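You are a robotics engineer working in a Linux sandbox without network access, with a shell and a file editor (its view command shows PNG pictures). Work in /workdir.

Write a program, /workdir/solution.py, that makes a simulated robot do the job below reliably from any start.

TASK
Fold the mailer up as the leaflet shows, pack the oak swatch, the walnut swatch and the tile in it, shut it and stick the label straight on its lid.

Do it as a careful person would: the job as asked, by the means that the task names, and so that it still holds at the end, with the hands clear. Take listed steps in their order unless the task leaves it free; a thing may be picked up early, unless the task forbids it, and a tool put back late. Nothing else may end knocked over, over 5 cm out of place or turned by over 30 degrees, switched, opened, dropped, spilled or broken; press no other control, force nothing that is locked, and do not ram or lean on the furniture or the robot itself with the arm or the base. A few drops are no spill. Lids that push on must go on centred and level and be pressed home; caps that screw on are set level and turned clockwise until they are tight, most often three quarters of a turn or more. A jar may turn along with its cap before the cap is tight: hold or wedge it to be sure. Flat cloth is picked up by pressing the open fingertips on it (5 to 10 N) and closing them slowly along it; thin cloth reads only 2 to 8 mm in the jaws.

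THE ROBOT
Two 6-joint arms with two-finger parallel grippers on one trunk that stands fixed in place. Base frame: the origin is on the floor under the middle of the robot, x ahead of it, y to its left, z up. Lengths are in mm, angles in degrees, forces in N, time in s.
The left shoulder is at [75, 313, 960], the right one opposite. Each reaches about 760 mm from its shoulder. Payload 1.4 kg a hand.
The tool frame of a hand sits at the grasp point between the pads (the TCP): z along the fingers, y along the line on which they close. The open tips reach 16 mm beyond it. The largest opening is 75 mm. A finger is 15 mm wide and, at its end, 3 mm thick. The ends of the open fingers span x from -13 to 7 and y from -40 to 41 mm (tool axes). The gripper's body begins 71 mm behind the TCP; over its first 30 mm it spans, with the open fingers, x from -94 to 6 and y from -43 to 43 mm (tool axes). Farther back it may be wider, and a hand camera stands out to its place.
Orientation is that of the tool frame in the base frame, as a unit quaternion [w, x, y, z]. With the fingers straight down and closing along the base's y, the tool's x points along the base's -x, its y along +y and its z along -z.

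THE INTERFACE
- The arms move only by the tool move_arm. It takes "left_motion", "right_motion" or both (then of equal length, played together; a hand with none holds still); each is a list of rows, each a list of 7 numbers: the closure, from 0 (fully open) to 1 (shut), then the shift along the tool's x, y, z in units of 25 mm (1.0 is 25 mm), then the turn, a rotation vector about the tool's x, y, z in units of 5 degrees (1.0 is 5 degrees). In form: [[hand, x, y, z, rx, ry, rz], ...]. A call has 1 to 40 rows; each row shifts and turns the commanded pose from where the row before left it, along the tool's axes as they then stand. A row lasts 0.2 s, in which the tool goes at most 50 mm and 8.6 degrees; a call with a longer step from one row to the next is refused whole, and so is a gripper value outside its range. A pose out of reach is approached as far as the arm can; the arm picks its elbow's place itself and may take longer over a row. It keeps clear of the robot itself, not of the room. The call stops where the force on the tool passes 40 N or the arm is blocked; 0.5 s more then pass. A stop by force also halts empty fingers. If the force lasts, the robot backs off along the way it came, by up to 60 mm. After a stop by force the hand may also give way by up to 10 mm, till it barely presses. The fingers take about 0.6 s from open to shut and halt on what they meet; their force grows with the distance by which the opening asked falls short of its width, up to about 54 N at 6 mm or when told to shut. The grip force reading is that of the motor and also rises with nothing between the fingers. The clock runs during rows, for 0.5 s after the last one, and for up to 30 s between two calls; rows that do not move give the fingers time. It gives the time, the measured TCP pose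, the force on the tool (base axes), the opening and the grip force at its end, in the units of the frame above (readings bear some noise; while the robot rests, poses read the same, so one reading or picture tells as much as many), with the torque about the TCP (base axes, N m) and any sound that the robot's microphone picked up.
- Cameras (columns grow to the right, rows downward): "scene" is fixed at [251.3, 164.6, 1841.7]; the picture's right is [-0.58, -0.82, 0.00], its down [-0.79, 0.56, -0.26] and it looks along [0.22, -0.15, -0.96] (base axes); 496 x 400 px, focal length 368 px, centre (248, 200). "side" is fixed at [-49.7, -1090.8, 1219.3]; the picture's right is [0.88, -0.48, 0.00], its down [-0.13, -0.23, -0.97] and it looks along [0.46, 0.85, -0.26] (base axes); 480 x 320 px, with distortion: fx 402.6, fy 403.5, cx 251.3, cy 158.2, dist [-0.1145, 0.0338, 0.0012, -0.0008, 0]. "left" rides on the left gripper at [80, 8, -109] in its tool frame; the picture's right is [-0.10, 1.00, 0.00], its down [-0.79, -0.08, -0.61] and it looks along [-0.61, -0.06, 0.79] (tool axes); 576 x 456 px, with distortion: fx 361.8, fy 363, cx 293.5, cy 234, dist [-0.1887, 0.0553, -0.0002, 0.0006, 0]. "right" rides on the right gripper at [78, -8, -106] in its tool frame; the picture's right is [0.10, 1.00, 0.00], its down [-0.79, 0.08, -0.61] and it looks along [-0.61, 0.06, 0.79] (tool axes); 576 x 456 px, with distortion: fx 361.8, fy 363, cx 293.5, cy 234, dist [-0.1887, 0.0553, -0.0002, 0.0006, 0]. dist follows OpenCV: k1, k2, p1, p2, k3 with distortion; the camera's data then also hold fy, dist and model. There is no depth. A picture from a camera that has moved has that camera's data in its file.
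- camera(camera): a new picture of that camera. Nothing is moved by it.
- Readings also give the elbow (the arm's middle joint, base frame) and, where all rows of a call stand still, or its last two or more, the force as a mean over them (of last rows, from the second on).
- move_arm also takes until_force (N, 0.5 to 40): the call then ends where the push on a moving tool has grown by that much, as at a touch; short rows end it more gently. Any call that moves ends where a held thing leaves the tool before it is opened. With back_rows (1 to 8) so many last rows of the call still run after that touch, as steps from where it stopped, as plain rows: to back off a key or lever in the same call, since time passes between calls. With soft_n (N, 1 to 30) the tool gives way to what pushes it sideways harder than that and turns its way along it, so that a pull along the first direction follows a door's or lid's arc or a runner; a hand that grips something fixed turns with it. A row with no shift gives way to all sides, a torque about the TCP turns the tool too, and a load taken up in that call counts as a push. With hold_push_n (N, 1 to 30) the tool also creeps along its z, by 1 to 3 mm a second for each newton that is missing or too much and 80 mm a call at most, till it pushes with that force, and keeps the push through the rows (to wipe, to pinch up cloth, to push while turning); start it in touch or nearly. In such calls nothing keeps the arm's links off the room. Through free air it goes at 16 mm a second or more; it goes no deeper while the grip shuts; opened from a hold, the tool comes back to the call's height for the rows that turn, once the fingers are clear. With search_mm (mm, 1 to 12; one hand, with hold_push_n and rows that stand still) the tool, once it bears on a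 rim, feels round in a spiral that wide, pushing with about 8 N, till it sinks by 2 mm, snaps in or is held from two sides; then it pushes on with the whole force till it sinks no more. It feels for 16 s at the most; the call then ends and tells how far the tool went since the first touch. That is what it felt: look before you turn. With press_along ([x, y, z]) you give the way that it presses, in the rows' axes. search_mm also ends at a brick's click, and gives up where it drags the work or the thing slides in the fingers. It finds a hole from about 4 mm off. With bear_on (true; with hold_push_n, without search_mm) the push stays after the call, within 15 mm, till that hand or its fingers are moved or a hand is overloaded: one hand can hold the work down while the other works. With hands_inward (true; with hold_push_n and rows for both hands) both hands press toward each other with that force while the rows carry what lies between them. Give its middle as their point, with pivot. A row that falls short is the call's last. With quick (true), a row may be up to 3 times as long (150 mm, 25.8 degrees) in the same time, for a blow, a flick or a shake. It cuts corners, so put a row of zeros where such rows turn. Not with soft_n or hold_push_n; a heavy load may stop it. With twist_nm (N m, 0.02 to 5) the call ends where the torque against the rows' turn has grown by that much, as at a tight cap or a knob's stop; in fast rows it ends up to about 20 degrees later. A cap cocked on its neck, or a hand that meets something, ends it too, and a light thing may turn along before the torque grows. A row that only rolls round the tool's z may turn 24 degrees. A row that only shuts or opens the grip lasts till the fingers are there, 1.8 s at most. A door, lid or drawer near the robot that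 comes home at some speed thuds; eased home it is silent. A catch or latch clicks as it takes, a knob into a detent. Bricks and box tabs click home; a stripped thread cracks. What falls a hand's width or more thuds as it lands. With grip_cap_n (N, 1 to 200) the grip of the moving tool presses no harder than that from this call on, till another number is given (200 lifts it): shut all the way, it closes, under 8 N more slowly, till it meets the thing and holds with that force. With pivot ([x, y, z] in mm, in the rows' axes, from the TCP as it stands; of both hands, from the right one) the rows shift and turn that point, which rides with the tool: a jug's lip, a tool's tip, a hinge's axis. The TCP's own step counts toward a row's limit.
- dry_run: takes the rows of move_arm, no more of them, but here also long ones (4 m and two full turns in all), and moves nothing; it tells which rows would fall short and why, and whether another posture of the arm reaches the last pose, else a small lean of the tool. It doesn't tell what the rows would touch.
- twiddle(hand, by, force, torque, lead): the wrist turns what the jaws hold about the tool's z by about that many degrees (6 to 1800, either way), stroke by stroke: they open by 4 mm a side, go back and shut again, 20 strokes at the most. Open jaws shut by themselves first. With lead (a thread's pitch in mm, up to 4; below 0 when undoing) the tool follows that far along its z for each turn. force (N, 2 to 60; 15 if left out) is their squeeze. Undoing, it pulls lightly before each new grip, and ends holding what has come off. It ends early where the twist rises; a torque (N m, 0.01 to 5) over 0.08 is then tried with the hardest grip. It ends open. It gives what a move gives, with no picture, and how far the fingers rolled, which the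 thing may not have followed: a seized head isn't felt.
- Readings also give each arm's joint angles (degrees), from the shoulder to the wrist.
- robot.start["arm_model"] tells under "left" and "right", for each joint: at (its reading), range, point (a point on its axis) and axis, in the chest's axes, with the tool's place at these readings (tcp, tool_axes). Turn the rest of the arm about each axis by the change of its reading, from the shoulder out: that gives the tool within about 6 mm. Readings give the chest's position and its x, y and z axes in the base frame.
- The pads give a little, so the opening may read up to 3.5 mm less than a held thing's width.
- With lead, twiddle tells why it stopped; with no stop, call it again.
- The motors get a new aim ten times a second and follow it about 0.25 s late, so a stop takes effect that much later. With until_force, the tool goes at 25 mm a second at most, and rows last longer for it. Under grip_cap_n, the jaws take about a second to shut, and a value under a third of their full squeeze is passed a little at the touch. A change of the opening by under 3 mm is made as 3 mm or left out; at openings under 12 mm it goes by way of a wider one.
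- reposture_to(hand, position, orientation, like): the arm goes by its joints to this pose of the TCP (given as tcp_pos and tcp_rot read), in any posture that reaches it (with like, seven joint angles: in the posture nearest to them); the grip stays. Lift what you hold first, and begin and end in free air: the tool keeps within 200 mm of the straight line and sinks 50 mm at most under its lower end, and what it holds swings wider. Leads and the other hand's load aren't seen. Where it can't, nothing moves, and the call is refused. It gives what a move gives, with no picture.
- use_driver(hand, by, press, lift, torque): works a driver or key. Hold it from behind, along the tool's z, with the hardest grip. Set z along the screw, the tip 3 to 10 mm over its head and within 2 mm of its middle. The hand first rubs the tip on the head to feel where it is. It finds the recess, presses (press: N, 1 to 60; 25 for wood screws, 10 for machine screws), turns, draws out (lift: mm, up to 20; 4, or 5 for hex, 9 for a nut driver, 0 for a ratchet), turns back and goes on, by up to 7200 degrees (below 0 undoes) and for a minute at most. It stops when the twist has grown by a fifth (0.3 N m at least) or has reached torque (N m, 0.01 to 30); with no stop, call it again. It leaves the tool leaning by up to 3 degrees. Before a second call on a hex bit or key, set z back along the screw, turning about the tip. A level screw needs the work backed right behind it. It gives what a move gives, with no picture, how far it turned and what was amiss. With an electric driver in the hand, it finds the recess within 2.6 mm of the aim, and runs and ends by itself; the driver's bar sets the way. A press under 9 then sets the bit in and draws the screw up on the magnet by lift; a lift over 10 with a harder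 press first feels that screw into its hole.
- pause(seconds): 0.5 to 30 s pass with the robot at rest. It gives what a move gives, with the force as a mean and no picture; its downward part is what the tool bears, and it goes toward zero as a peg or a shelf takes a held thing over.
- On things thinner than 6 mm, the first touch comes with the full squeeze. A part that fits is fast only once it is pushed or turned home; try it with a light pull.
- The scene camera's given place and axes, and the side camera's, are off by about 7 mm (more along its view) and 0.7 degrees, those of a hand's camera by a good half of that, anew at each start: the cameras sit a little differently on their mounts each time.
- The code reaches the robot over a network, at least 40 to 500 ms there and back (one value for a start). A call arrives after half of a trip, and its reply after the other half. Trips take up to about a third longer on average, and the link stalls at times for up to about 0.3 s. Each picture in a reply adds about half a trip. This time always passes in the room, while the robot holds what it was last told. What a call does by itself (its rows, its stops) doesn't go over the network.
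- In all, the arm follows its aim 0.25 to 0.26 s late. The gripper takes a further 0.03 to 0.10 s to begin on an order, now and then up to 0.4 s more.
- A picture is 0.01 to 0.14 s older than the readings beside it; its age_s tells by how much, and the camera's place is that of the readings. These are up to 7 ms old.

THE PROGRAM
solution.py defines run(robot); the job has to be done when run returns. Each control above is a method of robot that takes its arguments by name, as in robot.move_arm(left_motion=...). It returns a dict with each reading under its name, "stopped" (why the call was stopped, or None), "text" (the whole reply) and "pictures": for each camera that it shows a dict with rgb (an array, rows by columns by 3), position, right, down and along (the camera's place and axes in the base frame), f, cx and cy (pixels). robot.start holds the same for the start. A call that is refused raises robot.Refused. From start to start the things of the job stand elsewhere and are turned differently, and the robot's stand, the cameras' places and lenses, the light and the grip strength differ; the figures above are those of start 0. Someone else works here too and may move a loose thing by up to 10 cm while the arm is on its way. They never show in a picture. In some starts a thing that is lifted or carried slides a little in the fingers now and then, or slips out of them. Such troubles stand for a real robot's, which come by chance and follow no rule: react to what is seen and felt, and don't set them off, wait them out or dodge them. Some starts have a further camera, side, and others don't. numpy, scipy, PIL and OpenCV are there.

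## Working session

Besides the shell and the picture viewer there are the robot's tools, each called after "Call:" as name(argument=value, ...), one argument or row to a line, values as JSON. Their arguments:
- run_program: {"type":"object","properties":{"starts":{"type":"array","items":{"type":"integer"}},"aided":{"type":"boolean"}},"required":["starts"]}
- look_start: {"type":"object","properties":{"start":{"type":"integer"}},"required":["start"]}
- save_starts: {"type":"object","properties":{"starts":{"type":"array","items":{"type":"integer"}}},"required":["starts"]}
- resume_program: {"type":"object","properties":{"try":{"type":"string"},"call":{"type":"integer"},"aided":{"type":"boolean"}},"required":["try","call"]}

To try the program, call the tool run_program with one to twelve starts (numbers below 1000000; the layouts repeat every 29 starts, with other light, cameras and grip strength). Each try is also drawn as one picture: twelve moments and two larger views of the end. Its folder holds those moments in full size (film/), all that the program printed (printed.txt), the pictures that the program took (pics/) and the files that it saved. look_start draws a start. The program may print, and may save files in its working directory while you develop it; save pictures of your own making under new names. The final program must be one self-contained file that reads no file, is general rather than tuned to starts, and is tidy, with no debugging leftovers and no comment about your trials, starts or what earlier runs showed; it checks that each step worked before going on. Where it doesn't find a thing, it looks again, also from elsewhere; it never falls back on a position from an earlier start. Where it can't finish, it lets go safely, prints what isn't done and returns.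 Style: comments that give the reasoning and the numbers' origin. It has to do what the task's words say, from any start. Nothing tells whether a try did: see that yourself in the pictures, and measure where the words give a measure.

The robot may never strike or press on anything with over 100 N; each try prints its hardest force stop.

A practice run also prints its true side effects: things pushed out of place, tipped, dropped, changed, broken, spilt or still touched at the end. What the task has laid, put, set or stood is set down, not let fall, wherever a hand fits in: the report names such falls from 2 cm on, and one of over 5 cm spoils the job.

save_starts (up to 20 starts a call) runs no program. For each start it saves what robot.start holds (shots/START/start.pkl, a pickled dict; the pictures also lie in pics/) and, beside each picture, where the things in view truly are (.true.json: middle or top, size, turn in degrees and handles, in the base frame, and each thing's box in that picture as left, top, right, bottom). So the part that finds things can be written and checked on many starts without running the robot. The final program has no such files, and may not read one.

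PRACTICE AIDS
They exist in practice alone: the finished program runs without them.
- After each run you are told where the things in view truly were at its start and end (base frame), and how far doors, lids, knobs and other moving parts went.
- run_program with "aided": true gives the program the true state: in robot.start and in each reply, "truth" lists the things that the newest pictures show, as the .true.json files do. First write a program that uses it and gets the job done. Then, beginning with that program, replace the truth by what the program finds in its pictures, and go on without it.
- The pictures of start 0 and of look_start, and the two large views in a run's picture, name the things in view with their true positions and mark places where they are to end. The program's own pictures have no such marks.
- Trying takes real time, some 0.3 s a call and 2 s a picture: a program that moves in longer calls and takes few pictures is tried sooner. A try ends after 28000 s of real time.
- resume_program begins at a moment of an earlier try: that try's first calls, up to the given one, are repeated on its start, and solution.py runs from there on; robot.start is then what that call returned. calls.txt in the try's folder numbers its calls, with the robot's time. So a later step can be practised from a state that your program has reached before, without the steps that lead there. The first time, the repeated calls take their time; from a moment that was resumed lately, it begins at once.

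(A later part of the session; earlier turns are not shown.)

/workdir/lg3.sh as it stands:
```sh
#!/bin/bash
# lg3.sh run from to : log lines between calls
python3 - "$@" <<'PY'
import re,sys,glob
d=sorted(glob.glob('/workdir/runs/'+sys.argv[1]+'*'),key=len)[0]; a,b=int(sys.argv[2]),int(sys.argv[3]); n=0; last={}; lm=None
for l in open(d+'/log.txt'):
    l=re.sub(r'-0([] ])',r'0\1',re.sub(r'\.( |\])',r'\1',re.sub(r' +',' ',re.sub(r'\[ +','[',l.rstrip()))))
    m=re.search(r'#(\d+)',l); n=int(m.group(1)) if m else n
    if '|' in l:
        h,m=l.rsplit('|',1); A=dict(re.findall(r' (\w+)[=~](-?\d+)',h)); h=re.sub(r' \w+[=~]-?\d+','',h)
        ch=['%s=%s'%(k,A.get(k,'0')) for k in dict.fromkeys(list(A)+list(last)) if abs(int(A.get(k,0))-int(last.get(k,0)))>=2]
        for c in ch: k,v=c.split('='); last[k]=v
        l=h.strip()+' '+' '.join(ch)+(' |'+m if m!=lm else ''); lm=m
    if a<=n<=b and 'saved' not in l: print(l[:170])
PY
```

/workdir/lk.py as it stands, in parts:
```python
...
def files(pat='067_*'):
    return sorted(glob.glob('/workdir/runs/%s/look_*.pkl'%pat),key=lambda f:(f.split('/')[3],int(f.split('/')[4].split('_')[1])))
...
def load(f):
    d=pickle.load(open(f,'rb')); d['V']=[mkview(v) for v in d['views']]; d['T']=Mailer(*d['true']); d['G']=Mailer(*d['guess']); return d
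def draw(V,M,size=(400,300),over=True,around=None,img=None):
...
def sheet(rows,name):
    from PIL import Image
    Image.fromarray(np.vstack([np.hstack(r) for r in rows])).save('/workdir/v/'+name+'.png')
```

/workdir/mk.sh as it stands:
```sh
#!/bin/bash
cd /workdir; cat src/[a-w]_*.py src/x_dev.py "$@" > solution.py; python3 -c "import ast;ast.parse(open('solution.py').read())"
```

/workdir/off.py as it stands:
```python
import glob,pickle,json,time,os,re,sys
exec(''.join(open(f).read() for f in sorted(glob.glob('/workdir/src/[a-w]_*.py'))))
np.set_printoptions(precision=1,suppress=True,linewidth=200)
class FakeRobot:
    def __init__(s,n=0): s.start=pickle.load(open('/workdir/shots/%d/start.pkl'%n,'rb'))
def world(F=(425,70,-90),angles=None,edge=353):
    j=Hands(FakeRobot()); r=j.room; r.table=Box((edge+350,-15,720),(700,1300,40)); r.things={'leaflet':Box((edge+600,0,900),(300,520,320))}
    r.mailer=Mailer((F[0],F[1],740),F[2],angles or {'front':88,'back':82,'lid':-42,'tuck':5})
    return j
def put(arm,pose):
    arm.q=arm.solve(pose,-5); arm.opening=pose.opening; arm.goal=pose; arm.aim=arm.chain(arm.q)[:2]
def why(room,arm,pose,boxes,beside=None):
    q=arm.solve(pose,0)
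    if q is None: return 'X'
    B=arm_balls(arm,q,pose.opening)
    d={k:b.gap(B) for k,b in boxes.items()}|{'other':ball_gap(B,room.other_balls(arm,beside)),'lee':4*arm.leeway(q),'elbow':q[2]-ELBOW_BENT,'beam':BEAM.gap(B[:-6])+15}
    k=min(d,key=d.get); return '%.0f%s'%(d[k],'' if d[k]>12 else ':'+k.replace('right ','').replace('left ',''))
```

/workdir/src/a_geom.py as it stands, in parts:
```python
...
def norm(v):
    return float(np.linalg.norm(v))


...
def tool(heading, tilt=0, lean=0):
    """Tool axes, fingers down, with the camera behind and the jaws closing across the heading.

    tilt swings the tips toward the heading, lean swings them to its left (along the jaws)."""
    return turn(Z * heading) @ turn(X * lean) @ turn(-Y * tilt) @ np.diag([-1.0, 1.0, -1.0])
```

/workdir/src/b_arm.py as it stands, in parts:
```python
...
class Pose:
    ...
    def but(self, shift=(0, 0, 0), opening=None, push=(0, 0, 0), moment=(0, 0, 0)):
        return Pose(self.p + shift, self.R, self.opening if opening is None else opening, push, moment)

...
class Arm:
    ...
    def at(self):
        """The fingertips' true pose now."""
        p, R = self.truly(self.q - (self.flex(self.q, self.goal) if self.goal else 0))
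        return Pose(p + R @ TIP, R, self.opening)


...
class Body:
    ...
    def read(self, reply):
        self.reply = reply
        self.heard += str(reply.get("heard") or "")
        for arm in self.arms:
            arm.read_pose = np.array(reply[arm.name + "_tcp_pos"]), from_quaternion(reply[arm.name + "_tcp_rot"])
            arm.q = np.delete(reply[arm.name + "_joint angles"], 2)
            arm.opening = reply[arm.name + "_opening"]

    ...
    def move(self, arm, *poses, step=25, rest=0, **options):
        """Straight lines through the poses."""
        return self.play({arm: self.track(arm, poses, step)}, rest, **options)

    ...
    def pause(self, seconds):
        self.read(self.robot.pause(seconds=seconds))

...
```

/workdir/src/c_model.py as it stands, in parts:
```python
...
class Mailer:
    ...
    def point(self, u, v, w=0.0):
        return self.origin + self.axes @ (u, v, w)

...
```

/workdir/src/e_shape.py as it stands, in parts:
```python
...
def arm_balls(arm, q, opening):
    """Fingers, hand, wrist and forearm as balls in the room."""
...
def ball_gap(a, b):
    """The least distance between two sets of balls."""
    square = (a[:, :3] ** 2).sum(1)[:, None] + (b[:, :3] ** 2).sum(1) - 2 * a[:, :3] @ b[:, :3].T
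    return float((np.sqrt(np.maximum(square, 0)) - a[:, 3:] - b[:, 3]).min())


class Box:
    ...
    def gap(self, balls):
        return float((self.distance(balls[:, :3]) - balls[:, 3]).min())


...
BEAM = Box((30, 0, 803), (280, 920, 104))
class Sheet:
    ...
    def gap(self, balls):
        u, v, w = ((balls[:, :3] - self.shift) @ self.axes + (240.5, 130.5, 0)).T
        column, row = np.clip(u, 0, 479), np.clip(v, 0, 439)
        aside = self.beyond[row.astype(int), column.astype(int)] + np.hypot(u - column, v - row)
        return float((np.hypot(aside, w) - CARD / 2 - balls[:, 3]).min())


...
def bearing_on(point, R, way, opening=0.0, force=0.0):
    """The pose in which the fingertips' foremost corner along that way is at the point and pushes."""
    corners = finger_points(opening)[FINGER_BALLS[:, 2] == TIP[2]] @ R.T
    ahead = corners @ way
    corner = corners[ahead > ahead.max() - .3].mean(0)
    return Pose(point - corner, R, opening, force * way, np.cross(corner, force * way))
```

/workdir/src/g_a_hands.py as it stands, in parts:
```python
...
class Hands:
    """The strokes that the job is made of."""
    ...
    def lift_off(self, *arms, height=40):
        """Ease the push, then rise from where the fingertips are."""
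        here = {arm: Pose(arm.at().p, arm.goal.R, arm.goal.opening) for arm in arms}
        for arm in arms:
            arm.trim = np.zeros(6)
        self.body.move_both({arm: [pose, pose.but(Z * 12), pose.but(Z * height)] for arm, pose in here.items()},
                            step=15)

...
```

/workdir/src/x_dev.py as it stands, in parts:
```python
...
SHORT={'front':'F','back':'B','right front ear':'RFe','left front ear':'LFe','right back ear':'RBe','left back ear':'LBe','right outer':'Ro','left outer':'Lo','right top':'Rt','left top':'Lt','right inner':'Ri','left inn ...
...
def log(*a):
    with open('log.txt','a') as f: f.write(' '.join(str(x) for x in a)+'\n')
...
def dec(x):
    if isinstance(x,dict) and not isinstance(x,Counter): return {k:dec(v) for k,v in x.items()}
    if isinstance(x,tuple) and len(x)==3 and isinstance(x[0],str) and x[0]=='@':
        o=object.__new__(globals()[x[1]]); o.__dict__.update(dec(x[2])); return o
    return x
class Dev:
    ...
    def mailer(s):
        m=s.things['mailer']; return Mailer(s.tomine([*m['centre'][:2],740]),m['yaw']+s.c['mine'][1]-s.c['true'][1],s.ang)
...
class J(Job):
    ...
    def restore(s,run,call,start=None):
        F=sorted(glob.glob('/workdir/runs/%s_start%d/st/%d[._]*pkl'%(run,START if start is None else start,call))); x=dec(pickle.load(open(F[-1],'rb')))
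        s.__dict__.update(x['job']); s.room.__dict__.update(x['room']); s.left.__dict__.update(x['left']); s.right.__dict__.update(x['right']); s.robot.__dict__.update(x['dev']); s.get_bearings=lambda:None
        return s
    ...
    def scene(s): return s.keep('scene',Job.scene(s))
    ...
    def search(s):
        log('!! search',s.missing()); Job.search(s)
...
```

Call:
run_program(
  starts=[7,2,3,5],
  aided=true,
)

```text
start 7: the program ran to its end; ended at 147 s after 89 calls; force stops 0; side effects: none; picture: runs/071_start7/film.png
truly, at the start (base frame, mm): mailer middle [376.0, -58.0, 741.0], turned -121.0 degrees; oak swatch middle [353.0, 210.0, 748.0], turned 81.0 degrees; mailer inside top [379.0, -60.0, 743.0], turned -121.0 degrees; walnut swatch middle [332.0, 355.0, 748.0], turned -31.0 degrees; tile middle [530.0, 293.0, 748.0], turned 12.0 degrees; label middle [475.0, -475.0, 815.0], turned -83.0 degrees; mailer right outer wall middle [311.0, -165.0, 741.0], turned to -0.0 degrees (shut 90.0, open 0.0); mailer right front ear middle [242.0, -112.0, 741.0], turned to -0.0 degrees (shut 90.0, open 0.0); mailer right wall top middle [293.0, -195.0, 741.0], turned to 0.0 degrees (shut 90.0, open 0.0); mailer front wall middle [301.0, -13.0, 741.0], turned to 0.0 degrees (shut 90.0, open 0.0); mailer left front ear middle [361.0, 85.0, 741.0], turned to -0.0 degrees (shut 90.0, open 0.0); mailer right back ear middle [391.0, -201.0, 741.0], turned to 0.0 degrees (shut 90.0, open 0.0); mailer right inner wall middle [276.0, -224.0, 741.0], turned to 0.0 degrees (shut 90.0, open 0.0); mailer back wall middle [451.0, -104.0, 741.0], turned to -0.0 degrees (shut 90.0, open 0.0); mailer left inner wall middle [476.0, 108.0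, 741.0], turned to 0.0 degrees (shut 90.0, open 0.0); mailer left wall top middle [458.0, 79.0, 741.0], turned to 0.0 degrees (shut 90.0, open 0.0)
truly, at the end (base frame, mm): mailer middle [376.0, -58.0, 741.0], turned -121.0 degrees; oak swatch middle [353.0, 210.0, 748.0], turned 81.0 degrees; mailer inside top [379.0, -60.0, 743.0], turned -121.0 degrees; walnut swatch middle [332.0, 355.0, 748.0], turned -31.0 degrees; tile middle [530.0, 293.0, 748.0], turned 12.0 degrees; label middle [475.0, -475.0, 815.0], turned -83.0 degrees; mailer right inner wall middle [276.0, -224.0, 741.0], turned to 0.0 degrees (shut 90.0, open 0.0); mailer right back ear middle [391.0, -201.0, 741.0], turned to 0.0 degrees (shut 90.0, open 0.0); mailer right wall top middle [293.0, -195.0, 741.0], turned to 0.0 degrees (shut 90.0, open 0.0); mailer right outer wall middle [311.0, -165.0, 741.0], turned to -0.0 degrees (shut 90.0, open 0.0); mailer right lid wing middle [471.0, -238.0, 741.0], turned to 0.0 degrees (shut 90.0, open 0.0); mailer right front ear middle [242.0, -112.0, 741.0], turned to -0.0 degrees (shut 90.0, open 0.0); mailer left front ear middle [361.0, 85.0, 741.0], turned to -0.0 degrees (shut 90.0, open 0.0); mailer back wall middle [451.0, -104.0, 741.0], turned to -0.0 degrees (shut 90.0, open 0.0); mailer left inner wall middle [476.0, 108.0, 741.0], turned to 0.0 degrees (shut 90.0, open 0.0); mailer lid middle [525.0, -148.0, 741.0], turned to -0.0 degrees (shut 90.0, open 0.0)
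truly, parts that move: mailer right outer wall turns from 90 (shut) to 0 (open) degrees: -0 at the start, -0 to -0 on the way, -0 at the end; mailer right front ear turns from 90 (shut) to 0 (open) degrees: -0 at the start, -0 to -0 on the way, -0 at the end; mailer right wall top turns from 90 (shut) to 0 (open) degrees: 0 at the start, 0 to 0 on the way, 0 at the end; mailer front wall turns from 90 (shut) to 0 (open) degrees: 0 at the start, 0 to 0 on the way, 0 at the end; mailer left front ear turns from 90 (shut) to 0 (open) degrees: -0 at the start, -0 to -0 on the way, -0 at the end; mailer right back ear turns from 90 (shut) to 0 (open) degrees: 0 at the start, 0 to 0 on the way, 0 at the end; mailer right inner wall turns from 90 (shut) to 0 (open) degrees: 0 at the start, 0 to 0 on the way, 0 at the end; mailer back wall turns from 90 (shut) to 0 (open) degrees: -0 at the start, -0 to -0 on the way, -0 at the end

start 2: the program ran to its end; ended at 1842 s after 967 calls; force stops 4, the hardest at 40 N; side effects: none; picture: runs/071_start2/film.png
truly, at the start (base frame, mm): mailer middle [415.0, -8.0, 741.0], turned -42.0 degrees; oak swatch middle [325.0, 371.0, 748.0], turned -124.0 degrees; mailer inside top [418.0, -5.0, 743.0], turned -42.0 degrees; walnut swatch middle [479.0, 374.0, 748.0], turned 68.0 degrees; tile middle [629.0, 421.0, 748.0], turned 128.0 degrees; label middle [303.0, -319.0, 815.0], turned -69.0 degrees; label feeder middle [348.0, -301.0, 777.0], turned -69.0 degrees; mailer left lid wing middle [456.0, 192.0, 741.0], turned to 0.0 degrees (shut 90.0, open 0.0); mailer left back ear middle [389.0, 134.0, 741.0], turned to 0.0 degrees (shut 90.0, open 0.0); mailer left inner wall middle [272.0, 123.0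, 741.0], turned to 0.0 degrees (shut 90.0, open 0.0); mailer left wall top middle [297.0, 100.0, 741.0], turned to -0.0 degrees (shut 90.0, open 0.0); mailer left outer wall middle [323.0, 77.0, 741.0], turned to -0.0 degrees (shut 90.0, open 0.0); mailer lid middle [533.0, 121.0, 741.0], turned to -0.0 degrees (shut 90.0, open 0.0); mailer back wall middle [475.0, 57.0, 741.0], turned to -0.0 degrees (shut 90.0, open 0.0); mailer tuck flap middle [589.0, 182.0, 741.0], turned to -0.0 degrees (shut 90.0, open 0.0); mailer left front ear middle [272.0, 6.0, 741.0], turned to -0.0 degrees (shut 90.0, open 0.0)
truly, at the end (base frame, mm): mailer middle [432.0, 22.0, 741.0], turned -92.0 degrees; oak swatch middle [421.0, 72.0, 751.0], turned 177.0 degrees; mailer inside top [436.0, 22.0, 743.0], turned -92.0 degrees; walnut swatch middle [423.0, -22.0, 751.0], turned -3.0 degrees; tile middle [433.0, 24.0, 751.0], turned 176.0 degrees; label middle [441.0, 0.0, 805.0], turned -88.0 degrees; label feeder middle [347.0, -301.0, 777.0], turned -69.0 degrees; mailer left wall top middle [435.0, 113.0, 805.0], turned to 84.4 degrees (shut 90.0, open 0.0); mailer left front ear middle [403.0, 113.0, 772.0], turned to 89.5 degrees (shut 90.0, open 0.0); mailer left outer wall middle [435.0, 116.0, 773.0], turned to 89.6 degrees (shut 90.0, open 0.0); mailer right wall top middle [429.0, -68.0, 805.0], turned to 83.7 degrees (shut 90.0, open 0.0); mailer left lid wing middle [435.0, 104.0, 779.0], turned to 90.3 degrees (shut 90.0, open 0.0); mailer left inner wall middle [434.0, 109.0, 774.0], turned to 94.9 degrees (shut 90.0, open 0.0); mailer right front ear middle [397.0, -67.0, 772.0], turned to 89.5 degrees (shut 90.0, open 0.0); mailer left back ear middle [465.0,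 111.0, 771.0], turned to 89.5 degrees (shut 90.0, open 0.0); mailer right outer wall middle [429.0, -71.0, 773.0], turned to 89.6 degrees (shut 90.0, open 0.0)
truly, parts that move: mailer left lid wing turns from 90 (shut) to 0 (open) degrees: 0 at the start, -2.3 to 162.2 on the way, 90.3 at the end; mailer left back ear turns from 90 (shut) to 0 (open) degrees: 0 at the start, -23.5 to 147.5 on the way, 89.5 at the end; mailer left inner wall turns from 90 (shut) to 0 (open) degrees: 0 at the start, 0 to 110.9 on the way, 94.9 at the end; mailer left wall top turns from 90 (shut) to 0 (open) degrees: -0 at the start, -0.4 to 99 on the way, 84.4 at the end; mailer left outer wall turns from 90 (shut) to 0 (open) degrees: -0 at the start, -5.4 to 90.4 on the way, 89.6 at the end; mailer lid turns from 90 (shut) to 0 (open) degrees: -0 at the start, -84.1 to 91.4 on the way, 91 at the end; mailer back wall turns from 90 (shut) to 0 (open) degrees: -0 at the start, -0.9 to 144.9 on the way, 91.1 at the end; mailer tuck flap turns from 90 (shut) to 0 (open) degrees: -0 at the start, -0 to 142.7 on the way, 88.6 at the end
Trying to roll up the right side wall: the right hand met something on its way.

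start 3: the program ran to its end; ended at 1888 s after 922 calls; force stops 2, the hardest at 40 N; side effects: none; picture: runs/071_start3/film.png
truly, at the start (base frame, mm): mailer middle [475.0, 72.0, 741.0], turned -113.0 degrees; oak swatch middle [419.0, 481.0, 748.0], turned 9.0 degrees; mailer inside top [478.0, 70.0, 743.0], turned -113.0 degrees; walnut swatch middle [462.0, 373.0, 748.0], turned 73.0 degrees; tile middle [657.0, 247.0, 748.0], turned -176.0 degrees; label middle [528.0, -403.0, 815.0], turned -82.0 degrees; mailer right front ear middle [350.0, 0.0, 741.0], turned to -0.0 degrees (shut 90.0, open 0.0); mailer left front ear middle [440.0, 211.0, 741.0], turned to -0.0 degrees (shut 90.0, open 0.0); mailer right inner wall middle [398.0, -107.0, 741.0], turned to 0.0 degrees (shut 90.0, open 0.0); mailer right wall top middle [412.0, -75.0, 741.0], turned to 0.0 degrees (shut 90.0, open 0.0); mailer right outer wall middle [426.0, -43.0, 741.0], turned to -0.0 degrees (shut 90.0, open 0.0); mailer front wall middle [394.0, 106.0, 741.0], turned to 0.0 degrees (shut 90.0, open 0.0); mailer left wall top middle [537.0, 219.0, 741.0], turned to 0.0 degrees (shut 90.0, open 0.0); mailer left outer wall middle [524.0, 187.0, 741.0], turned to -0.0 degrees (shut 90.0, open 0.0); mailer left inner wall middle [551.0, 250.0, 741.0], turned to 0.0 degrees (shut 90.0, open 0.0); mailer right back ear middle [509.0, -68.0, 741.0], turned to 0.0 degrees (shut 90.0, open 0.0)
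truly, at the end (base frame, mm): mailer middle [386.0, 11.0, 741.0], turned -89.0 degrees; oak swatch middle [383.0, 61.0, 751.0], turned -1.0 degrees; mailer inside top [390.0, 11.0, 743.0], turned -89.0 degrees; walnut swatch middle [384.0, -31.0, 751.0], turned -1.0 degrees; tile middle [385.0, 15.0, 751.0], turned 179.0 degrees; label middle [396.0, -9.0, 804.0], turned -92.0 degrees; mailer right wall top middle [387.0, -79.0, 805.0], turned to 86.3 degrees (shut 90.0, open 0.0); mailer right front ear middle [355.0, -80.0, 772.0], turned to 89.5 degrees (shut 90.0, open 0.0); mailer right lid wing middle [388.0, -70.0, 779.0], turned to 92.9 degrees (shut 90.0, open 0.0); mailer right inner wall middle [387.0, -75.0, 774.0], turned to 93.1 degrees (shut 90.0, open 0.0); mailer right outer wall middle [387.0, -82.0, 773.0], turned to 89.6 degrees (shut 90.0, open 0.0); mailer front wall middle [329.0, 10.0, 773.0], turned to 89.3 degrees (shut 90.0, open 0.0); mailer tuck flap middle [332.0, 10.0, 772.0], turned to 88.4 degrees (shut 90.0, open 0.0); mailer lid middle [386.0, 11.0, 802.0], turned to 91.2 degrees (shut 90.0, open 0.0); mailer right back ear middle [418.0, -79.0, 771.0], turned to 89.5 degrees (shut 90.0, open 0.0); mailer back wall middle [441.0, 12.0, 773.0], turned to 91.1 degrees (shut 90.0, open 0.0)
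truly, parts that move: mailer right front ear turns from 90 (shut) to 0 (open) degrees: -0 at the start, -25.1 to 150.1 on the way, 89.5 at the end; mailer left front ear turns from 90 (shut) to 0 (open) degrees: -0 at the start, -25.1 to 149.4 on the way, 89.5 at the end; mailer right inner wall turns from 90 (shut) to 0 (open) degrees: 0 at the start, 0 to 112.4 on the way, 93.1 at the end; mailer right wall top turns from 90 (shut) to 0 (open) degrees: 0 at the start, -0.4 to 99.6 on the way, 86.3 at the end; mailer right outer wall turns from 90 (shut) to 0 (open) degrees: -0 at the start, -7 to 90.4 on the way, 89.6 at the end; mailer front wall turns from 90 (shut) to 0 (open) degrees: 0 at the start, 0 to 145.5 on the way, 89.3 at the end; mailer left wall top turns from 90 (shut) to 0 (open) degrees: 0 at the start, -0.4 to 99.2 on the way, 91.7 at the end; mailer left outer wall turns from 90 (shut) to 0 (open) degrees: -0 at the start, -4.9 to 90.4 on the way, 89.6 at the end
Trying to carry the mailer into place: the left hand was stopped: None.
Trying to pack the oak swatch: the oak swatch has been moved.

start 5: the program ran to its end; ended at 1757 s after 830 calls; force stops 0; side effects: none; picture: runs/071_start5/film.png
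truly, at the start (base frame, mm): mailer middle [451.0, 137.0, 741.0], turned -77.0 degrees; oak swatch middle [485.0, 422.0, 748.0], turned 10.0 degrees; mailer inside top [455.0, 138.0, 743.0], turned -77.0 degrees; walnut swatch middle [492.0, 577.0, 748.0], turned -60.0 degrees; tile middle [644.0, 392.0, 748.0], turned -66.0 degrees; label middle [578.0, -208.0, 815.0], turned -95.0 degrees; mailer right front ear middle [393.0, 5.0, 741.0], turned to -0.0 degrees (shut 90.0, open 0.0); mailer front wall middle [365.0, 117.0, 741.0], turned to -0.0 degrees (shut 90.0, open 0.0); mailer left front ear middle [340.0, 229.0, 741.0], turned to -0.0 degrees (shut 90.0, open 0.0); mailer right outer wall middle [479.0, 15.0, 741.0], turned to -0.0 degrees (shut 90.0, open 0.0); mailer left wall top middle [414.0, 292.0, 741.0], turned to 0.0 degrees (shut 90.0, open 0.0); mailer left inner wall middle [406.0, 326.0, 741.0], turned to 0.0 degrees (shut 90.0, open 0.0); mailer left outer wall middle [422.0, 258.0, 741.0], turned to -0.0 degrees (shut 90.0, open 0.0); mailer right wall top middle [487.0, -19.0, 741.0], turned to 0.0 degrees (shut 90.0, open 0.0); mailer right inner wall middle [495.0, -52.0, 741.0], turned to 0.0 degrees (shut 90.0, open 0.0); mailer left back ear middle [509.0, 268.0, 741.0], turned to 0.0 degrees (shut 90.0, open 0.0)
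truly, at the end (base frame, mm): mailer middle [403.0, 16.0, 741.0], turned -87.0 degrees; oak swatch middle [404.0, 64.0, 751.0], turned -1.0 degrees; mailer inside top [407.0, 17.0, 743.0], turned -87.0 degrees; walnut swatch middle [411.0, -28.0, 751.0], turned 179.0 degrees; tile middle [411.0, 18.0, 751.0], turned -1.0 degrees; label middle [414.0, -2.0, 810.0], turned -88.0 degrees; mailer left wall top middle [399.0, 106.0, 805.0], turned to 89.4 degrees (shut 90.0, open 0.0); mailer right wall top middle [408.0, -74.0, 804.0], turned to 90.6 degrees (shut 90.0, open 0.0); mailer left front ear middle [367.0, 105.0, 772.0], turned to 89.5 degrees (shut 90.0, open 0.0); mailer left lid wing middle [398.0, 96.0, 785.0], turned to 94.2 degrees (shut 90.0, open 0.0); mailer left outer wall middle [398.0, 110.0, 773.0], turned to 89.6 degrees (shut 90.0, open 0.0); mailer left inner wall middle [399.0, 103.0, 774.0], turned to 90.0 degrees (shut 90.0, open 0.0); mailer right front ear middle [376.0, -75.0, 772.0], turned to 89.5 degrees (shut 90.0, open 0.0); mailer left back ear middle [430.0, 108.0, 771.0], turned to 89.5 degrees (shut 90.0, open 0.0); mailer right lid wing middle [406.0, -65.0, 785.0], turned to 91.4 degrees (shut 90.0, open 0.0); mailer right outer wall middle [408.0, -77.0, 773.0], turned to 89.6 degrees (shut 90.0, open 0.0)
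truly, parts that move: mailer right front ear turns from 90 (shut) to 0 (open) degrees: -0 at the start, -23.2 to 149.5 on the way, 89.5 at the end; mailer front wall turns from 90 (shut) to 0 (open) degrees: -0 at the start, -0.1 to 144.8 on the way, 89.4 at the end; mailer left front ear turns from 90 (shut) to 0 (open) degrees: -0 at the start, -23.2 to 149.1 on the way, 89.5 at the end; mailer right outer wall turns from 90 (shut) to 0 (open) degrees: -0 at the start, -5.8 to 90.4 on the way, 89.6 at the end; mailer left wall top turns from 90 (shut) to 0 (open) degrees: 0 at the start, -0.4 to 98 on the way, 89.4 at the end; mailer left inner wall turns from 90 (shut) to 0 (open) degrees: 0 at the start, 0 to 100.4 on the way, 90 at the end; mailer left outer wall turns from 90 (shut) to 0 (open) degrees: -0 at the start, -7.2 to 90.4 on the way, 89.6 at the end; mailer right wall top turns from 90 (shut) to 0 (open) degrees: 0 at the start, -0.3 to 99.6 on the way, 90.6 at the end
Trying to set the tile aside: the tile has been moved.
```

```bash
cd /workdir && ./lg4.sh
```

```text
== 071_start2
== cal [420 -10 738] y318 edge 250 ; #58 set oak Lw=-3; #78 set walnut ; #98 set tile ; #121 slide Lw=0 off[9, 10, -2]; #137 lift front 's edge F=15; #158 slide F166r F167r F168r F=9; #177 lift front 's edge F=19; #196 front F=87 RFe=-12 LFe=-12; #237 lift tuck 's edge tuck=17; #258 back F270l B=78 lid=-45 tuck=7 RBe=-10 LBe=-11 Lw=-5; #292 carry B=72 Lw=0; #310 right ears B=79 lid=-48 tuck=10 RFe=90 RBe=89; #352 left ears LFe=89 LBe=88; #394 roll left B=91 Lo=90 Lt=90 Li=90; #446 carry F=90; #464 roll right <#472 right hand out of reach, approached as far as arm can row 20 (row> <trouble #472 right hand met something on its way> <#476 right hand out of reach, approached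 as far as arm can row 2 (row > Rt=-3; #487 roll right Ro=90 Rt=90 Ri=90; #539 carry ; #565 pack oak  <o[-51 0]>; #606 pack walnut  <w[49 4]>; #649 pack tile  <t[3 11]>; #684 push samples together  <o[-49 -2] w[43 2] t[-1 11]>; #718 raise lid lid=-5 Rw=3; #744 left wing Lw=90; #780 right wing Rw=94; #811 tuck lid=-8 tuck=84; #841 shut lid lid=32 off[7, 32, -3]; #870 shut lid lid=93 Rw=90 off[4, 13, 1]; #898 lay label on lid; == slip [0.2 -7.2 0 ] -4.7  <laid[22 9]4.5>; #927 press label on  <laid[22 9]4.4>; == DONE; == calls 967 cpu 344
== 071_start3
== cal [478 71 739] y247 edge 294 ; #58 set walnut ; #78 set tile ; #99 slide  off[-1, 4, -13]; #114 slide F122l  off[11, 8, -7]; #131 slide ; #147 slide F155l  off[10, -3, -8]; #164 slide  off[-4, -11, -2]; #180 lift front 's edge F=15 Lw=-3; #200 front F=86 RFe=-11 LFe=-12; #239 lift tuck 's edge tuck=18; #259 back B=78 lid=-44 tuck=3 RBe=-9 Rw=-3 LBe=-10; #291 carry <#294 left hand out of reach, approached as far as arm can row 3 (row 3> <trouble #294 left hand was stopped: None> B=73 lid=-36 RBe=-6 LBe=-5 tuck=0 <lid+10 tuck-9>; #301 carry lid=-46 tuck=10 RBe=-11 LBe=-11 Lw=0 Rw=0; #318 right ears B=79 RFe=90 RBe=88; #357 left ears lid=-49 LFe=89 LBe=88 Lw=-3; #398 roll left B=89 Lo=90 Lt=90 Li=90; #451 roll right F=90 Ro=90 Rt=90 Ri=90; #499 pack oak <trouble #501 oak swatch has been moved>  <search ['oak swatch']>; #519 pack oak  <o[-47 -2]>; #556 carry ; #580 pack walnut  <w[49 2]>; #621 pack tile  <t[1 1]>; #656 push samples together  <o[-49 -2] w[43 -2] t[-1 -1]>; #695 raise lid lid=-5 Rw=3 Lw=0; #720 left wing Lw=94; #754 right wing Rw=94; #787 tuck tuck=83; #820 shut lid lid=93 Rw=90 Lw=90; #849 lay label on lid; == slip [-1.7 -8.8 0 ] 3.7  <laid[21 11]-4.3>; #879 press label on  <laid[21 10]-3.5>; == DONE; == calls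 922 cpu 295
== 071_start5
== cal [445 128 738] y282 edge 294 ; #58 set tile <trouble #60 tile has been moved> ; #67 set tile ; #88 slide ; #104 slide LBe=3; #120 set oak ; #143 lift front 's edge F=16; #163 front F=86 RFe=-10 LFe=-10; #204 lift tuck 's edge tuck=18; #223 back B=77 lid=-47 tuck=11 RBe=-9 LBe=-8 <RBe-9>; #255 carry B=73 <RBe-11>; #275 right ears B=78 RFe=89 RBe=88; #319 left ears LFe=89 LBe=89; #362 roll left B=89 Lo=90 Lt=90 Li=90; #417 roll right F=90 Ro=90 Rt=90 Ri=90; #469 pack oak  <o[-47 4]>; #505 pack walnut  <w[49 12]>; #546 pack tile  <t[3 11]>; #580 push samples together  <o[-49 3] w[45 8] t[-1 9]>; #612 raise lid lid=-5 Rw=4; #640 left wing Lw=94; #670 right wing Rw=92; #702 tuck tuck=82; #733 shut lid lid=92 tuck=85 Lw=90; #761 lay label on lid; == slip [2.8 -7 0 ] -1.3  <laid[19 11]-0.7>; #790 press label on  <laid[19 11]-0.8>; == DONE; == calls 830 cpu 283
== 071_start7
== cal [365 -67 741] y238 edge 230  <search ['walnut swatch']> <FAILED walnut swatch is nowhere to be seen>; == calls 89 cpu 38
08:19
```

```bash
cd /workdir && ./lg3.sh 071_start5 745 792 | cut -c1-150 | awk 'NR<=60' | grep -v settled; ./lg3.sh 071_start5 793 830 | grep -E "lid=|tuck=" | cut -c1-130 | head
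```

```text
#745 shut_lid l [-9 -32 84] e[-1 -6 -2] F[0 0 1] o21 lid=73 tuck=140 | 404 16 741 y-87 t0
#746 shut_lid l [-9 -50 84] e[0 -2 -3] F[0 -1 2] o62 lid=76 tuck=101 | 403 16 741 y-87 t0
#747 shut_lid l [-8 -56 70] e[0 1 1] F[1 1 5] o75 lid=88 tuck=92 | 404 16 741 y-87 t0
#748 shut_lid l [-9 -57 66] e[-1 1 -2] F[1 1 9] o75 lid=91 tuck=88 | 403 16 741 y-87 t0
#750 lift_off l [-12 -57 134] e[-3 0 -2] F[0 -1 -1] o75 
look shut_lid tuck=85 Rw=90 Lw=90 | 394 8 0 y272 off [-0.5 -2.9] 1.3
>> #761 lay the label on the lid
#763 approach r [257 114 81] e[-1 -2 0] F[0 -2 1] o30 tuck=88 Rw=92 Lw=94 | 403 16 741 y-87 t0
#767 take_label r [261 146 84] e[0 0 3] F[-1 0 1] o30 
#769 take_label r [260 142 82] e[-1 1 1] F[-1 0 0] o0 
#770 take_label r [238 150 175] e[-2 6 7] F[0 0 -1] o0 
#772 approach r [51 -9 139] e[0 2 2] F[-2 0 3] o0 
== slip [2.8 -7 0 ] -1.3
#775 lay_label r [49 -4 94] e[1 -3 -3] F[-1 -1 -1] o0 
#778 lay_label r [48 -9 73] e[0 1 2] F[1 0 1] o0 
#780 press l [10 5 80] e[3 -1 5] F[0 0 0] o0 
#782 press l [5 6 70] e[-2 0 0] F[-1 -5 10] o0 
#783 lay_label r [48 -7 74] e[0 -1 -2] F[1 -1 -2] o14 
#784 lay_label r [66 -50 108] e[-2 1 2] F[-1 0 -3] o14 
#785 lift_off l [5 5 108] e[-1 -2 -2] F[-1 0 0] o0 
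look stick_label tuck=85 Rw=90 Lw=90 | 396 8 0 y272 off [0.1 1.5] 0.1
!! laid[19 11]-0.7
>> #790 press the label on
#793 approach l [24 15 78] e[1 0 2] F[0 1 0] o0 tuck=88 Lw=94 | 403 16 741 y-87 t0
#814 smooth_label l [6 14 70] e[-2 -1 -8] F[-3 -4 -1] o0 lid=89 tuck=91
#815 smooth_label l [9 40 70] e[1 1 2] F[0 0 13] o0 lid=91 tuck=88
#816 smooth_label l [6 38 72] e[-2 -1 -6] F[0 0 -1] o0 tuck=90
#817 smooth_label l [7 -5 68] e[-1 3 0] F[1 1 13] o0 tuck=88
#818 smooth_label l [4 -7 70] e[-3 2 -8] F[-2 -3 -1] o0 tuck=90
#820 smooth_label l [-9 15 71] e[-1 0 -7] F[-1 -1 -1] o0 lid=88
#821 smooth_label l [-7 42 70] e[1 2 2] F[0 0 12] o0 lid=91 tuck=88
#824 smooth_label l [-12 -7 70] e[-3 2 -7] F[1 1 -2] o0 lid=89 tuck=90
#825 lift_off l [-14 -6 104] e[-2 0 -7] F[-1 0 0] o0 lid=85 tuck=94
```

```bash
cd /workdir && ./lg3.sh 071_start2 841 860 | cut -c1-150; grep -h "out of reach" runs/071_start[23]/log.txt | cut -c1-230 | head -3
```

```text
>> #841 shut the lid
#844 approach l [-9 61 167] e[0 17 8] F[1 4 5] o75 Rt=84 Lt=84 Ri=96 Li=95 lid=-25 | 386 33 741 y-90 t0
#848 settled l [-8 53 167] e[0 9 8] F[-2 2 9] o75 
#849 shut_lid l [-19 -83 99] e[-10 -45 -21] F[0 1 1] o75 lid=62 tuck=87 | 400 34 741 y-92 t0
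#851 settled l [-10 -50 117] e[-2 -12 -3] F[-2 -2 0] o75 lid=41 tuck=106 | 414 26 741 y-92 t0
#852 shut_lid l [-10 -34 116] e[-1 -9 -3] F[-3 -5 -1] o50 lid=36 | 417 26 741 y-92 t0
#853 shut_lid l [-10 -21 114] e[-1 -9 0] F[-3 -3 0] o23 lid=32
#854 shut_lid l [-13 -34 93] e[-4 -8 7] F[1 1 1] o20 tuck=85
#855 shut_lid l [-13 -61 80] e[-5 -13 -7] F[-1 -3 -1] o62 tuck=90
#856 shut_lid l [-13 -63 65] e[-4 -6 -4] F[1 0 1] o73 tuck=104 | 418 26 741 y-93 t0
#857 shut_lid l [-27 -82 47] e[-18 -25 -21] F[0 1 0] o73 tuck=90
#859 lift_off l [-29 -93 113] e[-2 -11 -4] F[-1 -4 -2] o73 tuck=85
look shut_lid Rt=90 Ri=90 Lt=90 Li=90 | 423 25 0 y267 off [6.9 32.1] -2.6
!! #472 right hand out of reach, approached as far as the arm can row 20 (row 20: the arm would meet the robot's body; short by 17.0 mm and 0.0 degrees)
!! #476 right hand out of reach, approached as far as the arm can row 2 (row 2: the arm would meet the robot's body; short by 11.0 mm and 0.0 degrees)
!! #294 left hand out of reach, approached as far as the arm can row 3 (row 3: the arm would meet the robot's body; short by 13.0 mm and 0.0 degrees)
```

```bash
cd /workdir && for s in 071_start5 071_start3 071_start2 070_start1; do echo $s $(grep -c click runs/$s/log.txt) $(grep -E "smooth_label|lift_off" runs/$s/log.txt | tail -31 | sed -E 's/.* lid[=~]([0-9]+).*/\1/' | tr '\n' ' '); done; grep click runs/071_start5/log.txt | cut -c1-100; ./lg3.sh 071_start5 808 816 | cut -c1-100; python3 - <<'E'
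from lk import *
d=load(files('071_start5')[-1]); e=load(files('071_start5')[-2])
print({SHORT:round(v) for SHORT,v in d['fit'][2].items() if abs(v-90)>1})
ims=[draw(V,x['T'],(340,260),False) for x in (e,d) for V in x['V'][:2]]
sheet([ims],'q1')
E
```

```text
071_start5 2 91 91 91 91 91 91 91 91 91 91 91 91 91 91 91 91 91 91 89 91 90 91 90 91 88 91 90 91 89 85 91
071_start3 2 91 91 91 91 91 91 91 91 91 91 91 91 91 91 91 91 91 91 91 91 91 91 91 91 90 91 91 91 91 91 92
071_start2 2 91 91 91 91 91 91 91 91 91 91 91 91 91 91 91 91 90 91 91 91 91 91 91 91 91 91 91 91 91 91 93
070_start1 2 91 91 91 91 91 91 91 91 91 91 91 91 91 91 90 91 91 91 90 91 91 91 91 91 91 91 91 91 91 91 91
#389 click, click
#441 click, click
#808 smooth_label l [55 13 71] e[-1 -2 -7] F[-4 -2 -1] o0 
#809 smooth_label l [58 40 71] e[2 2 3] F[2 2 13] o0 
#810 smooth_label l [55 38 73] e[-1 0 -5] F[-1 -1 0] o0 
#811 smooth_label l [56 -4 69] e[0 5 1] F[1 2 12] o0 
#812 smooth_label l [51 -8 71] e[-5 2 -7] F[-2 -2 -1] o0 
#813 smooth_label l [8 16 69] e[0 0 1] F[3 2 14] o0 
#814 smooth_label l [6 14 70] e[-2 -1 -8] F[-3 -4 -1] o0 lid=89 tuck=91
#815 smooth_label l [9 40 70] e[1 1 2] F[0 0 13] o0 lid=91 tuck=88
#816 smooth_label l [6 38 72] e[-2 -1 -6] F[0 0 -1] o0 tuck=90
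{'lid': 91, 'tuck': 85}
```

View /workdir/v/q1.png

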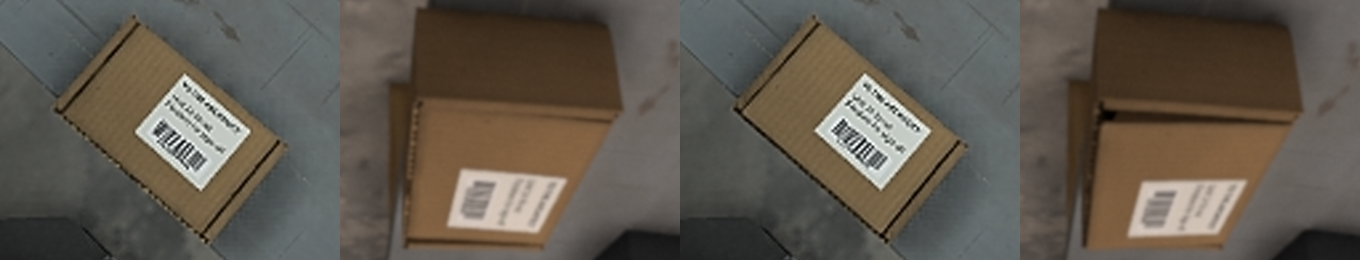

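```bash
cd /workdir && cat > e40.py <<'E'
def run(robot):
    j=J(robot).restore('071',812); d=j.robot; a=j.left
    def show(t): j.scene(); log('==',t,round(d.ang['lid'],1),round(d.ang['tuck'],1))
    def dab(u,v,wait=0):
        P=bearing_on(j.mailer.point(u,v,65),tool(j.mailer.yaw+45,24),-Z)
        j.move(a,P.but(Z*30),P.but(Z*8),step=10,rest=1); j.move(a,P,P.but(push=-Z*10),step=8,rest=2)
        if wait: j.body.pause(wait)
        j.lift_off(a); show((u,v))
    j.lift_off(a); show('lift'); j.body.pause(20); show('wait')
    dab(4,10); dab(4,35); dab(-12,10); dab(-12,-14); dab(-50,10); j.body.pause(30); show('wait'); dab(-50,-40,7); j.body.pause(30); show('wait'); dab(50,-40)
E
./mk.sh e40.py; cat > q1.py <<'E'
from off import *
exec(open('src/x_dev.py').read().split('class Dev')[0])
for run,calls in (('071_start2',(471,472,476)),('071_start3',(293,294))):
    for c in calls:
        F=glob.glob('runs/%s/st/%d.pkl'%(run,c))
        if not F: continue
        x=dec(pickle.load(open(F[0],'rb'))); j=Hands(FakeRobot())
        for a in j.body.arms: a.__dict__.update(x[a.name])
        print(run,c,*['%s %s q%s beam %.0f'%(a.name[0],np.round(a.at().p),np.round(a.q),BEAM.gap(arm_balls(a,a.q,a.opening)[:-6])) for a in j.body.arms],'gap %.0f'%ball_gap(*[arm_balls(a,a.q,a.opening) for a in j.body.arms]))
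from collections import defaultdict
E=defaultdict(list)
for f in glob.glob('runs/07[01]*/log.txt'):
    L=open(f).read().split('\n'); step=''
    for i,l in enumerate(L):
        if l.startswith('>>'): step=' '.join(l.split()[2:5])
        if ' approach ' in l:
            m=[k for k in L[i+1:i+3] if 'settled' in k]
            e=lambda t: norm(np.array(re.search(r' e\[(.*?)\]',t)[1].split(),float))
            if m: E[step].append((e(l),e(m[0])))
print({k:np.max(v,0).round().tolist() for k,v in E.items()})
E
python3 q1.py; sed -n 1,33p src/e_shape.py
```

```text
071_start2 471 l [433. 221. 780.] q[  9.  24. 122.  11.  84.  -3.] beam 111 r [ 329. -261.  979.] q[-15.   2. 107.  81.  40. -97.] beam 168 gap 450
071_start2 472 l [433. 221. 780.] q[  9.  24. 122.  11.  84.  -3.] beam 111 r [ 329. -100.  798.] q[ 21.  17. 161. -45.  72.  56.] beam -10 gap 294
071_start2 476 l [405. 234. 843.] q[  7.  12. 120.  27.  83.  -5.] beam 112 r [327. -99. 796.] q[ 21.  17. 161. -44.  72.  56.] beam -12 gap 302
071_start3 294 l [323. -38. 794.] q[ 59.  33. 104.  26. 116.  53.] beam -8 r [ 332. -260.  980.] q[-10.  -2. 108.  76.  48. -90.] beam 170 gap 124
{'lift the front': [10.0, 2.0], 'fold up the': [13.0, 7.0], 'lift the tuck': [14.0, 2.0], 'carry the mailer': [13.0, 2.0], 'fold in the': [13.0, 3.0], 'roll up the': [10.0, 2.0], 'pack the oak': [9.0, 1.0], 'pack the walnut': [12.0, 2.0], 'pack the tile': [17.0, 1.0], 'push the samples': [13.0, 2.0], 'raise the lid': [12.0, 2.0], 'shut the lid': [19.0, 12.0], 'lay the label': [5.0, 1.0], 'press the label': [4.0, 1.0]}

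# ---------------------------------------------------------------- room for the hands

# A finger's sections from its tip up, measured in side views: tool z, its back in x, its thickness.
FINGER = ((16, -8, 3), (3, -18, 6), (-10, -28, 9), (-19, -37, 13), (-28, -47, 19), (-37, -66, 26),
          (-45, -94, 33), (-58, -94, 33))
# The hand as balls (x, y, z, radius) in tool axes: the shut fingers; the body, wrist and camera.
FINGER_BALLS = np.array([(x, side * (y + 1e-6), z, 0) for z, back, thick in FINGER for side in (-1, 1)
                         for x in np.linspace(back, 7, 2 + int((7 - back) / 12))
                         for y in np.linspace(0, thick, 2 + int(thick / 12))])
BODY_BALLS = np.array([(x, y, -72, 12) for x in np.linspace(-84, -4, 6) for y in np.linspace(-42, 42, 6)]
                      + [(-CRANK, 0, z, 31) for z in range(-95, -200, -20)] + [(-80, y, -92, 14) for y in (-16, 16)]
                      + [(x, 0, -120, 5) for x in range(-10, 80, 10)] + [(90, y, -117, 19) for y in (-8, 8)], float)
ELBOW_BENT = 28     # a straighter arm reads small torques as large forces, and is stopped


def finger_points(opening):
    """Points on both fingers, from the middle between their tips, in tool axes."""
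    return FINGER_BALLS[:, :3] - TIP + np.outer(np.sign(FINGER_BALLS[:, 1]), Y) * max(opening, 0) / 2


def arm_balls(arm, q, opening):
    """Fingers, hand, wrist and forearm as balls in the room."""
    read, _, points, axes = arm.chain(q)
    p, R = arm.truly(q)
    points = points + p - read
    motor = [[*(points[4] + arm.side * axes[4] * d), 38] for d in (0, 20, 40, 58)]
    links = [[*(points[3] + (other - points[3]) * t), 40]
             for other, steps in ((points[4], (.5,)), (points[2], (0, .15, .3, .45, .6, .8, 1))) for t in steps]
    return np.vstack([np.c_[p + (finger_points(opening) + TIP) @ R.T, FINGER_BALLS[:, 3]],
                      np.c_[p + BODY_BALLS[:, :3] @ R.T, BODY_BALLS[:, 3]], motor, links])
```

Call:
resume_program(
  try="071_start5",
  call=812,
  aided=true,
)

```text
start 5: the program crashed; ended at 1724 s after 1 calls; force stops 0; side effects: none; picture: runs/072_start5/film.png
truly, at the start (base frame, mm): mailer middle [451.0, 137.0, 741.0], turned -77.0 degrees; oak swatch middle [485.0, 422.0, 748.0], turned 10.0 degrees; mailer inside top [455.0, 138.0, 743.0], turned -77.0 degrees; walnut swatch middle [492.0, 577.0, 748.0], turned -60.0 degrees; tile middle [644.0, 392.0, 748.0], turned -66.0 degrees; label middle [578.0, -208.0, 815.0], turned -95.0 degrees; mailer right front ear middle [393.0, 5.0, 741.0], turned to -0.0 degrees (shut 90.0, open 0.0); mailer front wall middle [365.0, 117.0, 741.0], turned to -0.0 degrees (shut 90.0, open 0.0); mailer left front ear middle [340.0, 229.0, 741.0], turned to -0.0 degrees (shut 90.0, open 0.0); mailer right outer wall middle [479.0, 15.0, 741.0], turned to -0.0 degrees (shut 90.0, open 0.0); mailer left wall top middle [414.0, 292.0, 741.0], turned to 0.0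 degrees (shut 90.0, open 0.0); mailer left inner wall middle [406.0, 326.0, 741.0], turned to 0.0 degrees (shut 90.0, open 0.0); mailer left outer wall middle [422.0, 258.0, 741.0], turned to -0.0 degrees (shut 90.0, open 0.0); mailer right wall top middle [487.0, -19.0, 741.0], turned to 0.0 degrees (shut 90.0, open 0.0); mailer right inner wall middle [495.0, -52.0, 741.0], turned to 0.0 degrees (shut 90.0, open 0.0); mailer left back ear middle [509.0, 268.0, 741.0], turned to 0.0 degrees (shut 90.0, open 0.0)
truly, at the end (base frame, mm): mailer middle [403.0, 16.0, 741.0], turned -87.0 degrees; oak swatch middle [404.0, 64.0, 751.0], turned -1.0 degrees; mailer inside top [407.0, 17.0, 743.0], turned -87.0 degrees; walnut swatch middle [411.0, -28.0, 751.0], turned 179.0 degrees; tile middle [411.0, 18.0, 751.0], turned -1.0 degrees; label middle [414.0, -2.0, 805.0], turned -88.0 degrees; mailer right wall top middle [408.0, -74.0, 804.0], turned to 90.6 degrees (shut 90.0, open 0.0); mailer lid middle [403.0, 16.0, 803.0], turned to 90.8 degrees (shut 90.0, open 0.0); mailer right lid wing middle [408.0, -65.0, 779.0], turned to 91.4 degrees (shut 90.0, open 0.0); mailer right inner wall middle [407.0, -70.0, 773.0], turned to 88.8 degrees (shut 90.0, open 0.0); mailer right outer wall middle [408.0, -77.0, 773.0], turned to 89.6 degrees (shut 90.0, open 0.0); mailer right front ear middle [376.0, -75.0, 772.0], turned to 89.5 degrees (shut 90.0, open 0.0); mailer tuck flap middle [349.0, 14.0, 773.0], turned to 88.8 degrees (shut 90.0, open 0.0); mailer front wall middle [346.0, 13.0, 773.0], turned to 89.4 degrees (shut 90.0, open 0.0); mailer right back ear middle [438.0, -72.0, 771.0], turned to 89.5 degrees (shut 90.0, open 0.0); mailer back wall middle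 [459.0, 19.0, 773.0], turned to 91.0 degrees (shut 90.0, open 0.0)
truly, parts that move: mailer right front ear turns from 90 (shut) to 0 (open) degrees: -0 at the start, -23.2 to 149.5 on the way, 89.5 at the end; mailer front wall turns from 90 (shut) to 0 (open) degrees: -0 at the start, -0.1 to 144.8 on the way, 89.4 at the end; mailer left front ear turns from 90 (shut) to 0 (open) degrees: -0 at the start, -23.2 to 149.1 on the way, 89.5 at the end; mailer right outer wall turns from 90 (shut) to 0 (open) degrees: -0 at the start, -5.8 to 90.4 on the way, 89.6 at the end; mailer left wall top turns from 90 (shut) to 0 (open) degrees: 0 at the start, -0.4 to 98 on the way, 89.4 at the end; mailer left inner wall turns from 90 (shut) to 0 (open) degrees: 0 at the start, 0 to 100.4 on the way, 90 at the end; mailer left outer wall turns from 90 (shut) to 0 (open) degrees: -0 at the start, -7.2 to 90.4 on the way, 89.6 at the end; mailer right wall top turns from 90 (shut) to 0 (open) degrees: 0 at the start, -0.3 to 99.6 on the way, 90.6 at the end
Traceback (most recent call last):
  File "solution.py", line 2879, in run
    j.lift_off(a); show('lift'); j.body.pause(20); show('wait')
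    ~~~~~~~~~~^^^
  File "solution.py", line 1453, in lift_off
    self.body.move_both({arm: [pose, pose.but(Z * 12), pose.but(Z * height)] for arm, pose in here.items()},
    ~~~~~~~~~~~~~~~~~~~^^^^^^^^^^^^^^^^^^^^^^^^^^^^^^^^^^^^^^^^^^^^^^^^^^^^^^^^^^^^^^^^^^^^^^^^^^^^^^^^^^^^^
  File "solution.py", line 337, in move_both
    return self.play({arm: [track[i * len(track) // count] for i in range(count)]
           ~~~~~~~~~^^^^^^^^^^^^^^^^^^^^^^^^^^^^^^^^^^^^^^^^^^^^^^^^^^^^^^^^^^^^^
  File "solution.py", line 2805, in logged
    r=play(b,tracks,rest,patience,**o); s.save(None)
                                        ~~~~~~^^^^^^
  File "solution.py", line 2820, in save
    pickle.dump(enc(dict(job={k:v for k,v in s.__dict__.items() if k not in('robot','body','left','right','room','V','last')},room={k:v for k,v in s.room.__dict__.items() if k!='body'},left=s.left.__dict__,right=s.right.__dict__,dev=dict(n=d.n,things=d.things,ang=d.ang,c=d.c))),open('st/%d%s.pkl'%(d.n,name or ''),'wb'))
    ~~~~~~~~~~~^^^^^^^^^^^^^^^^^^^^^^^^^^^^^^^^^^^^^^^^^^^^^^^^^^^^^^^^^^^^^^^^^^^^^^^^^^^^^^^^^^^^^^^^^^^^^^^^^^^^^^^^^^^^^^^^^^^^^^^^^^^^^^^^^^^^^^^^^^^^^^^^^^^^^^^^^^^^^^^^^^^^^^^^^^^^^^^^^^^^^^^^^^^^^^^^^^^^^^^^^^^^^^^^^^^^^^^^^^^^^^^^^^^^^^^^^^^^^^^^^^^^^^^^^^^^^^^^^^^^^^^^^^^^^^^^^^^^^^^^^^^^^^^^^^^^^^^^^^^^^^^^^^
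AttributeError: Can't get local object 'J.restore.<locals>.<lambda>'
```

```bash
cd /workdir && grep == runs/072*/log.txt | tr '\n' ' '
```

```text
grep: runs/072*/log.txt: No such file or directory
```

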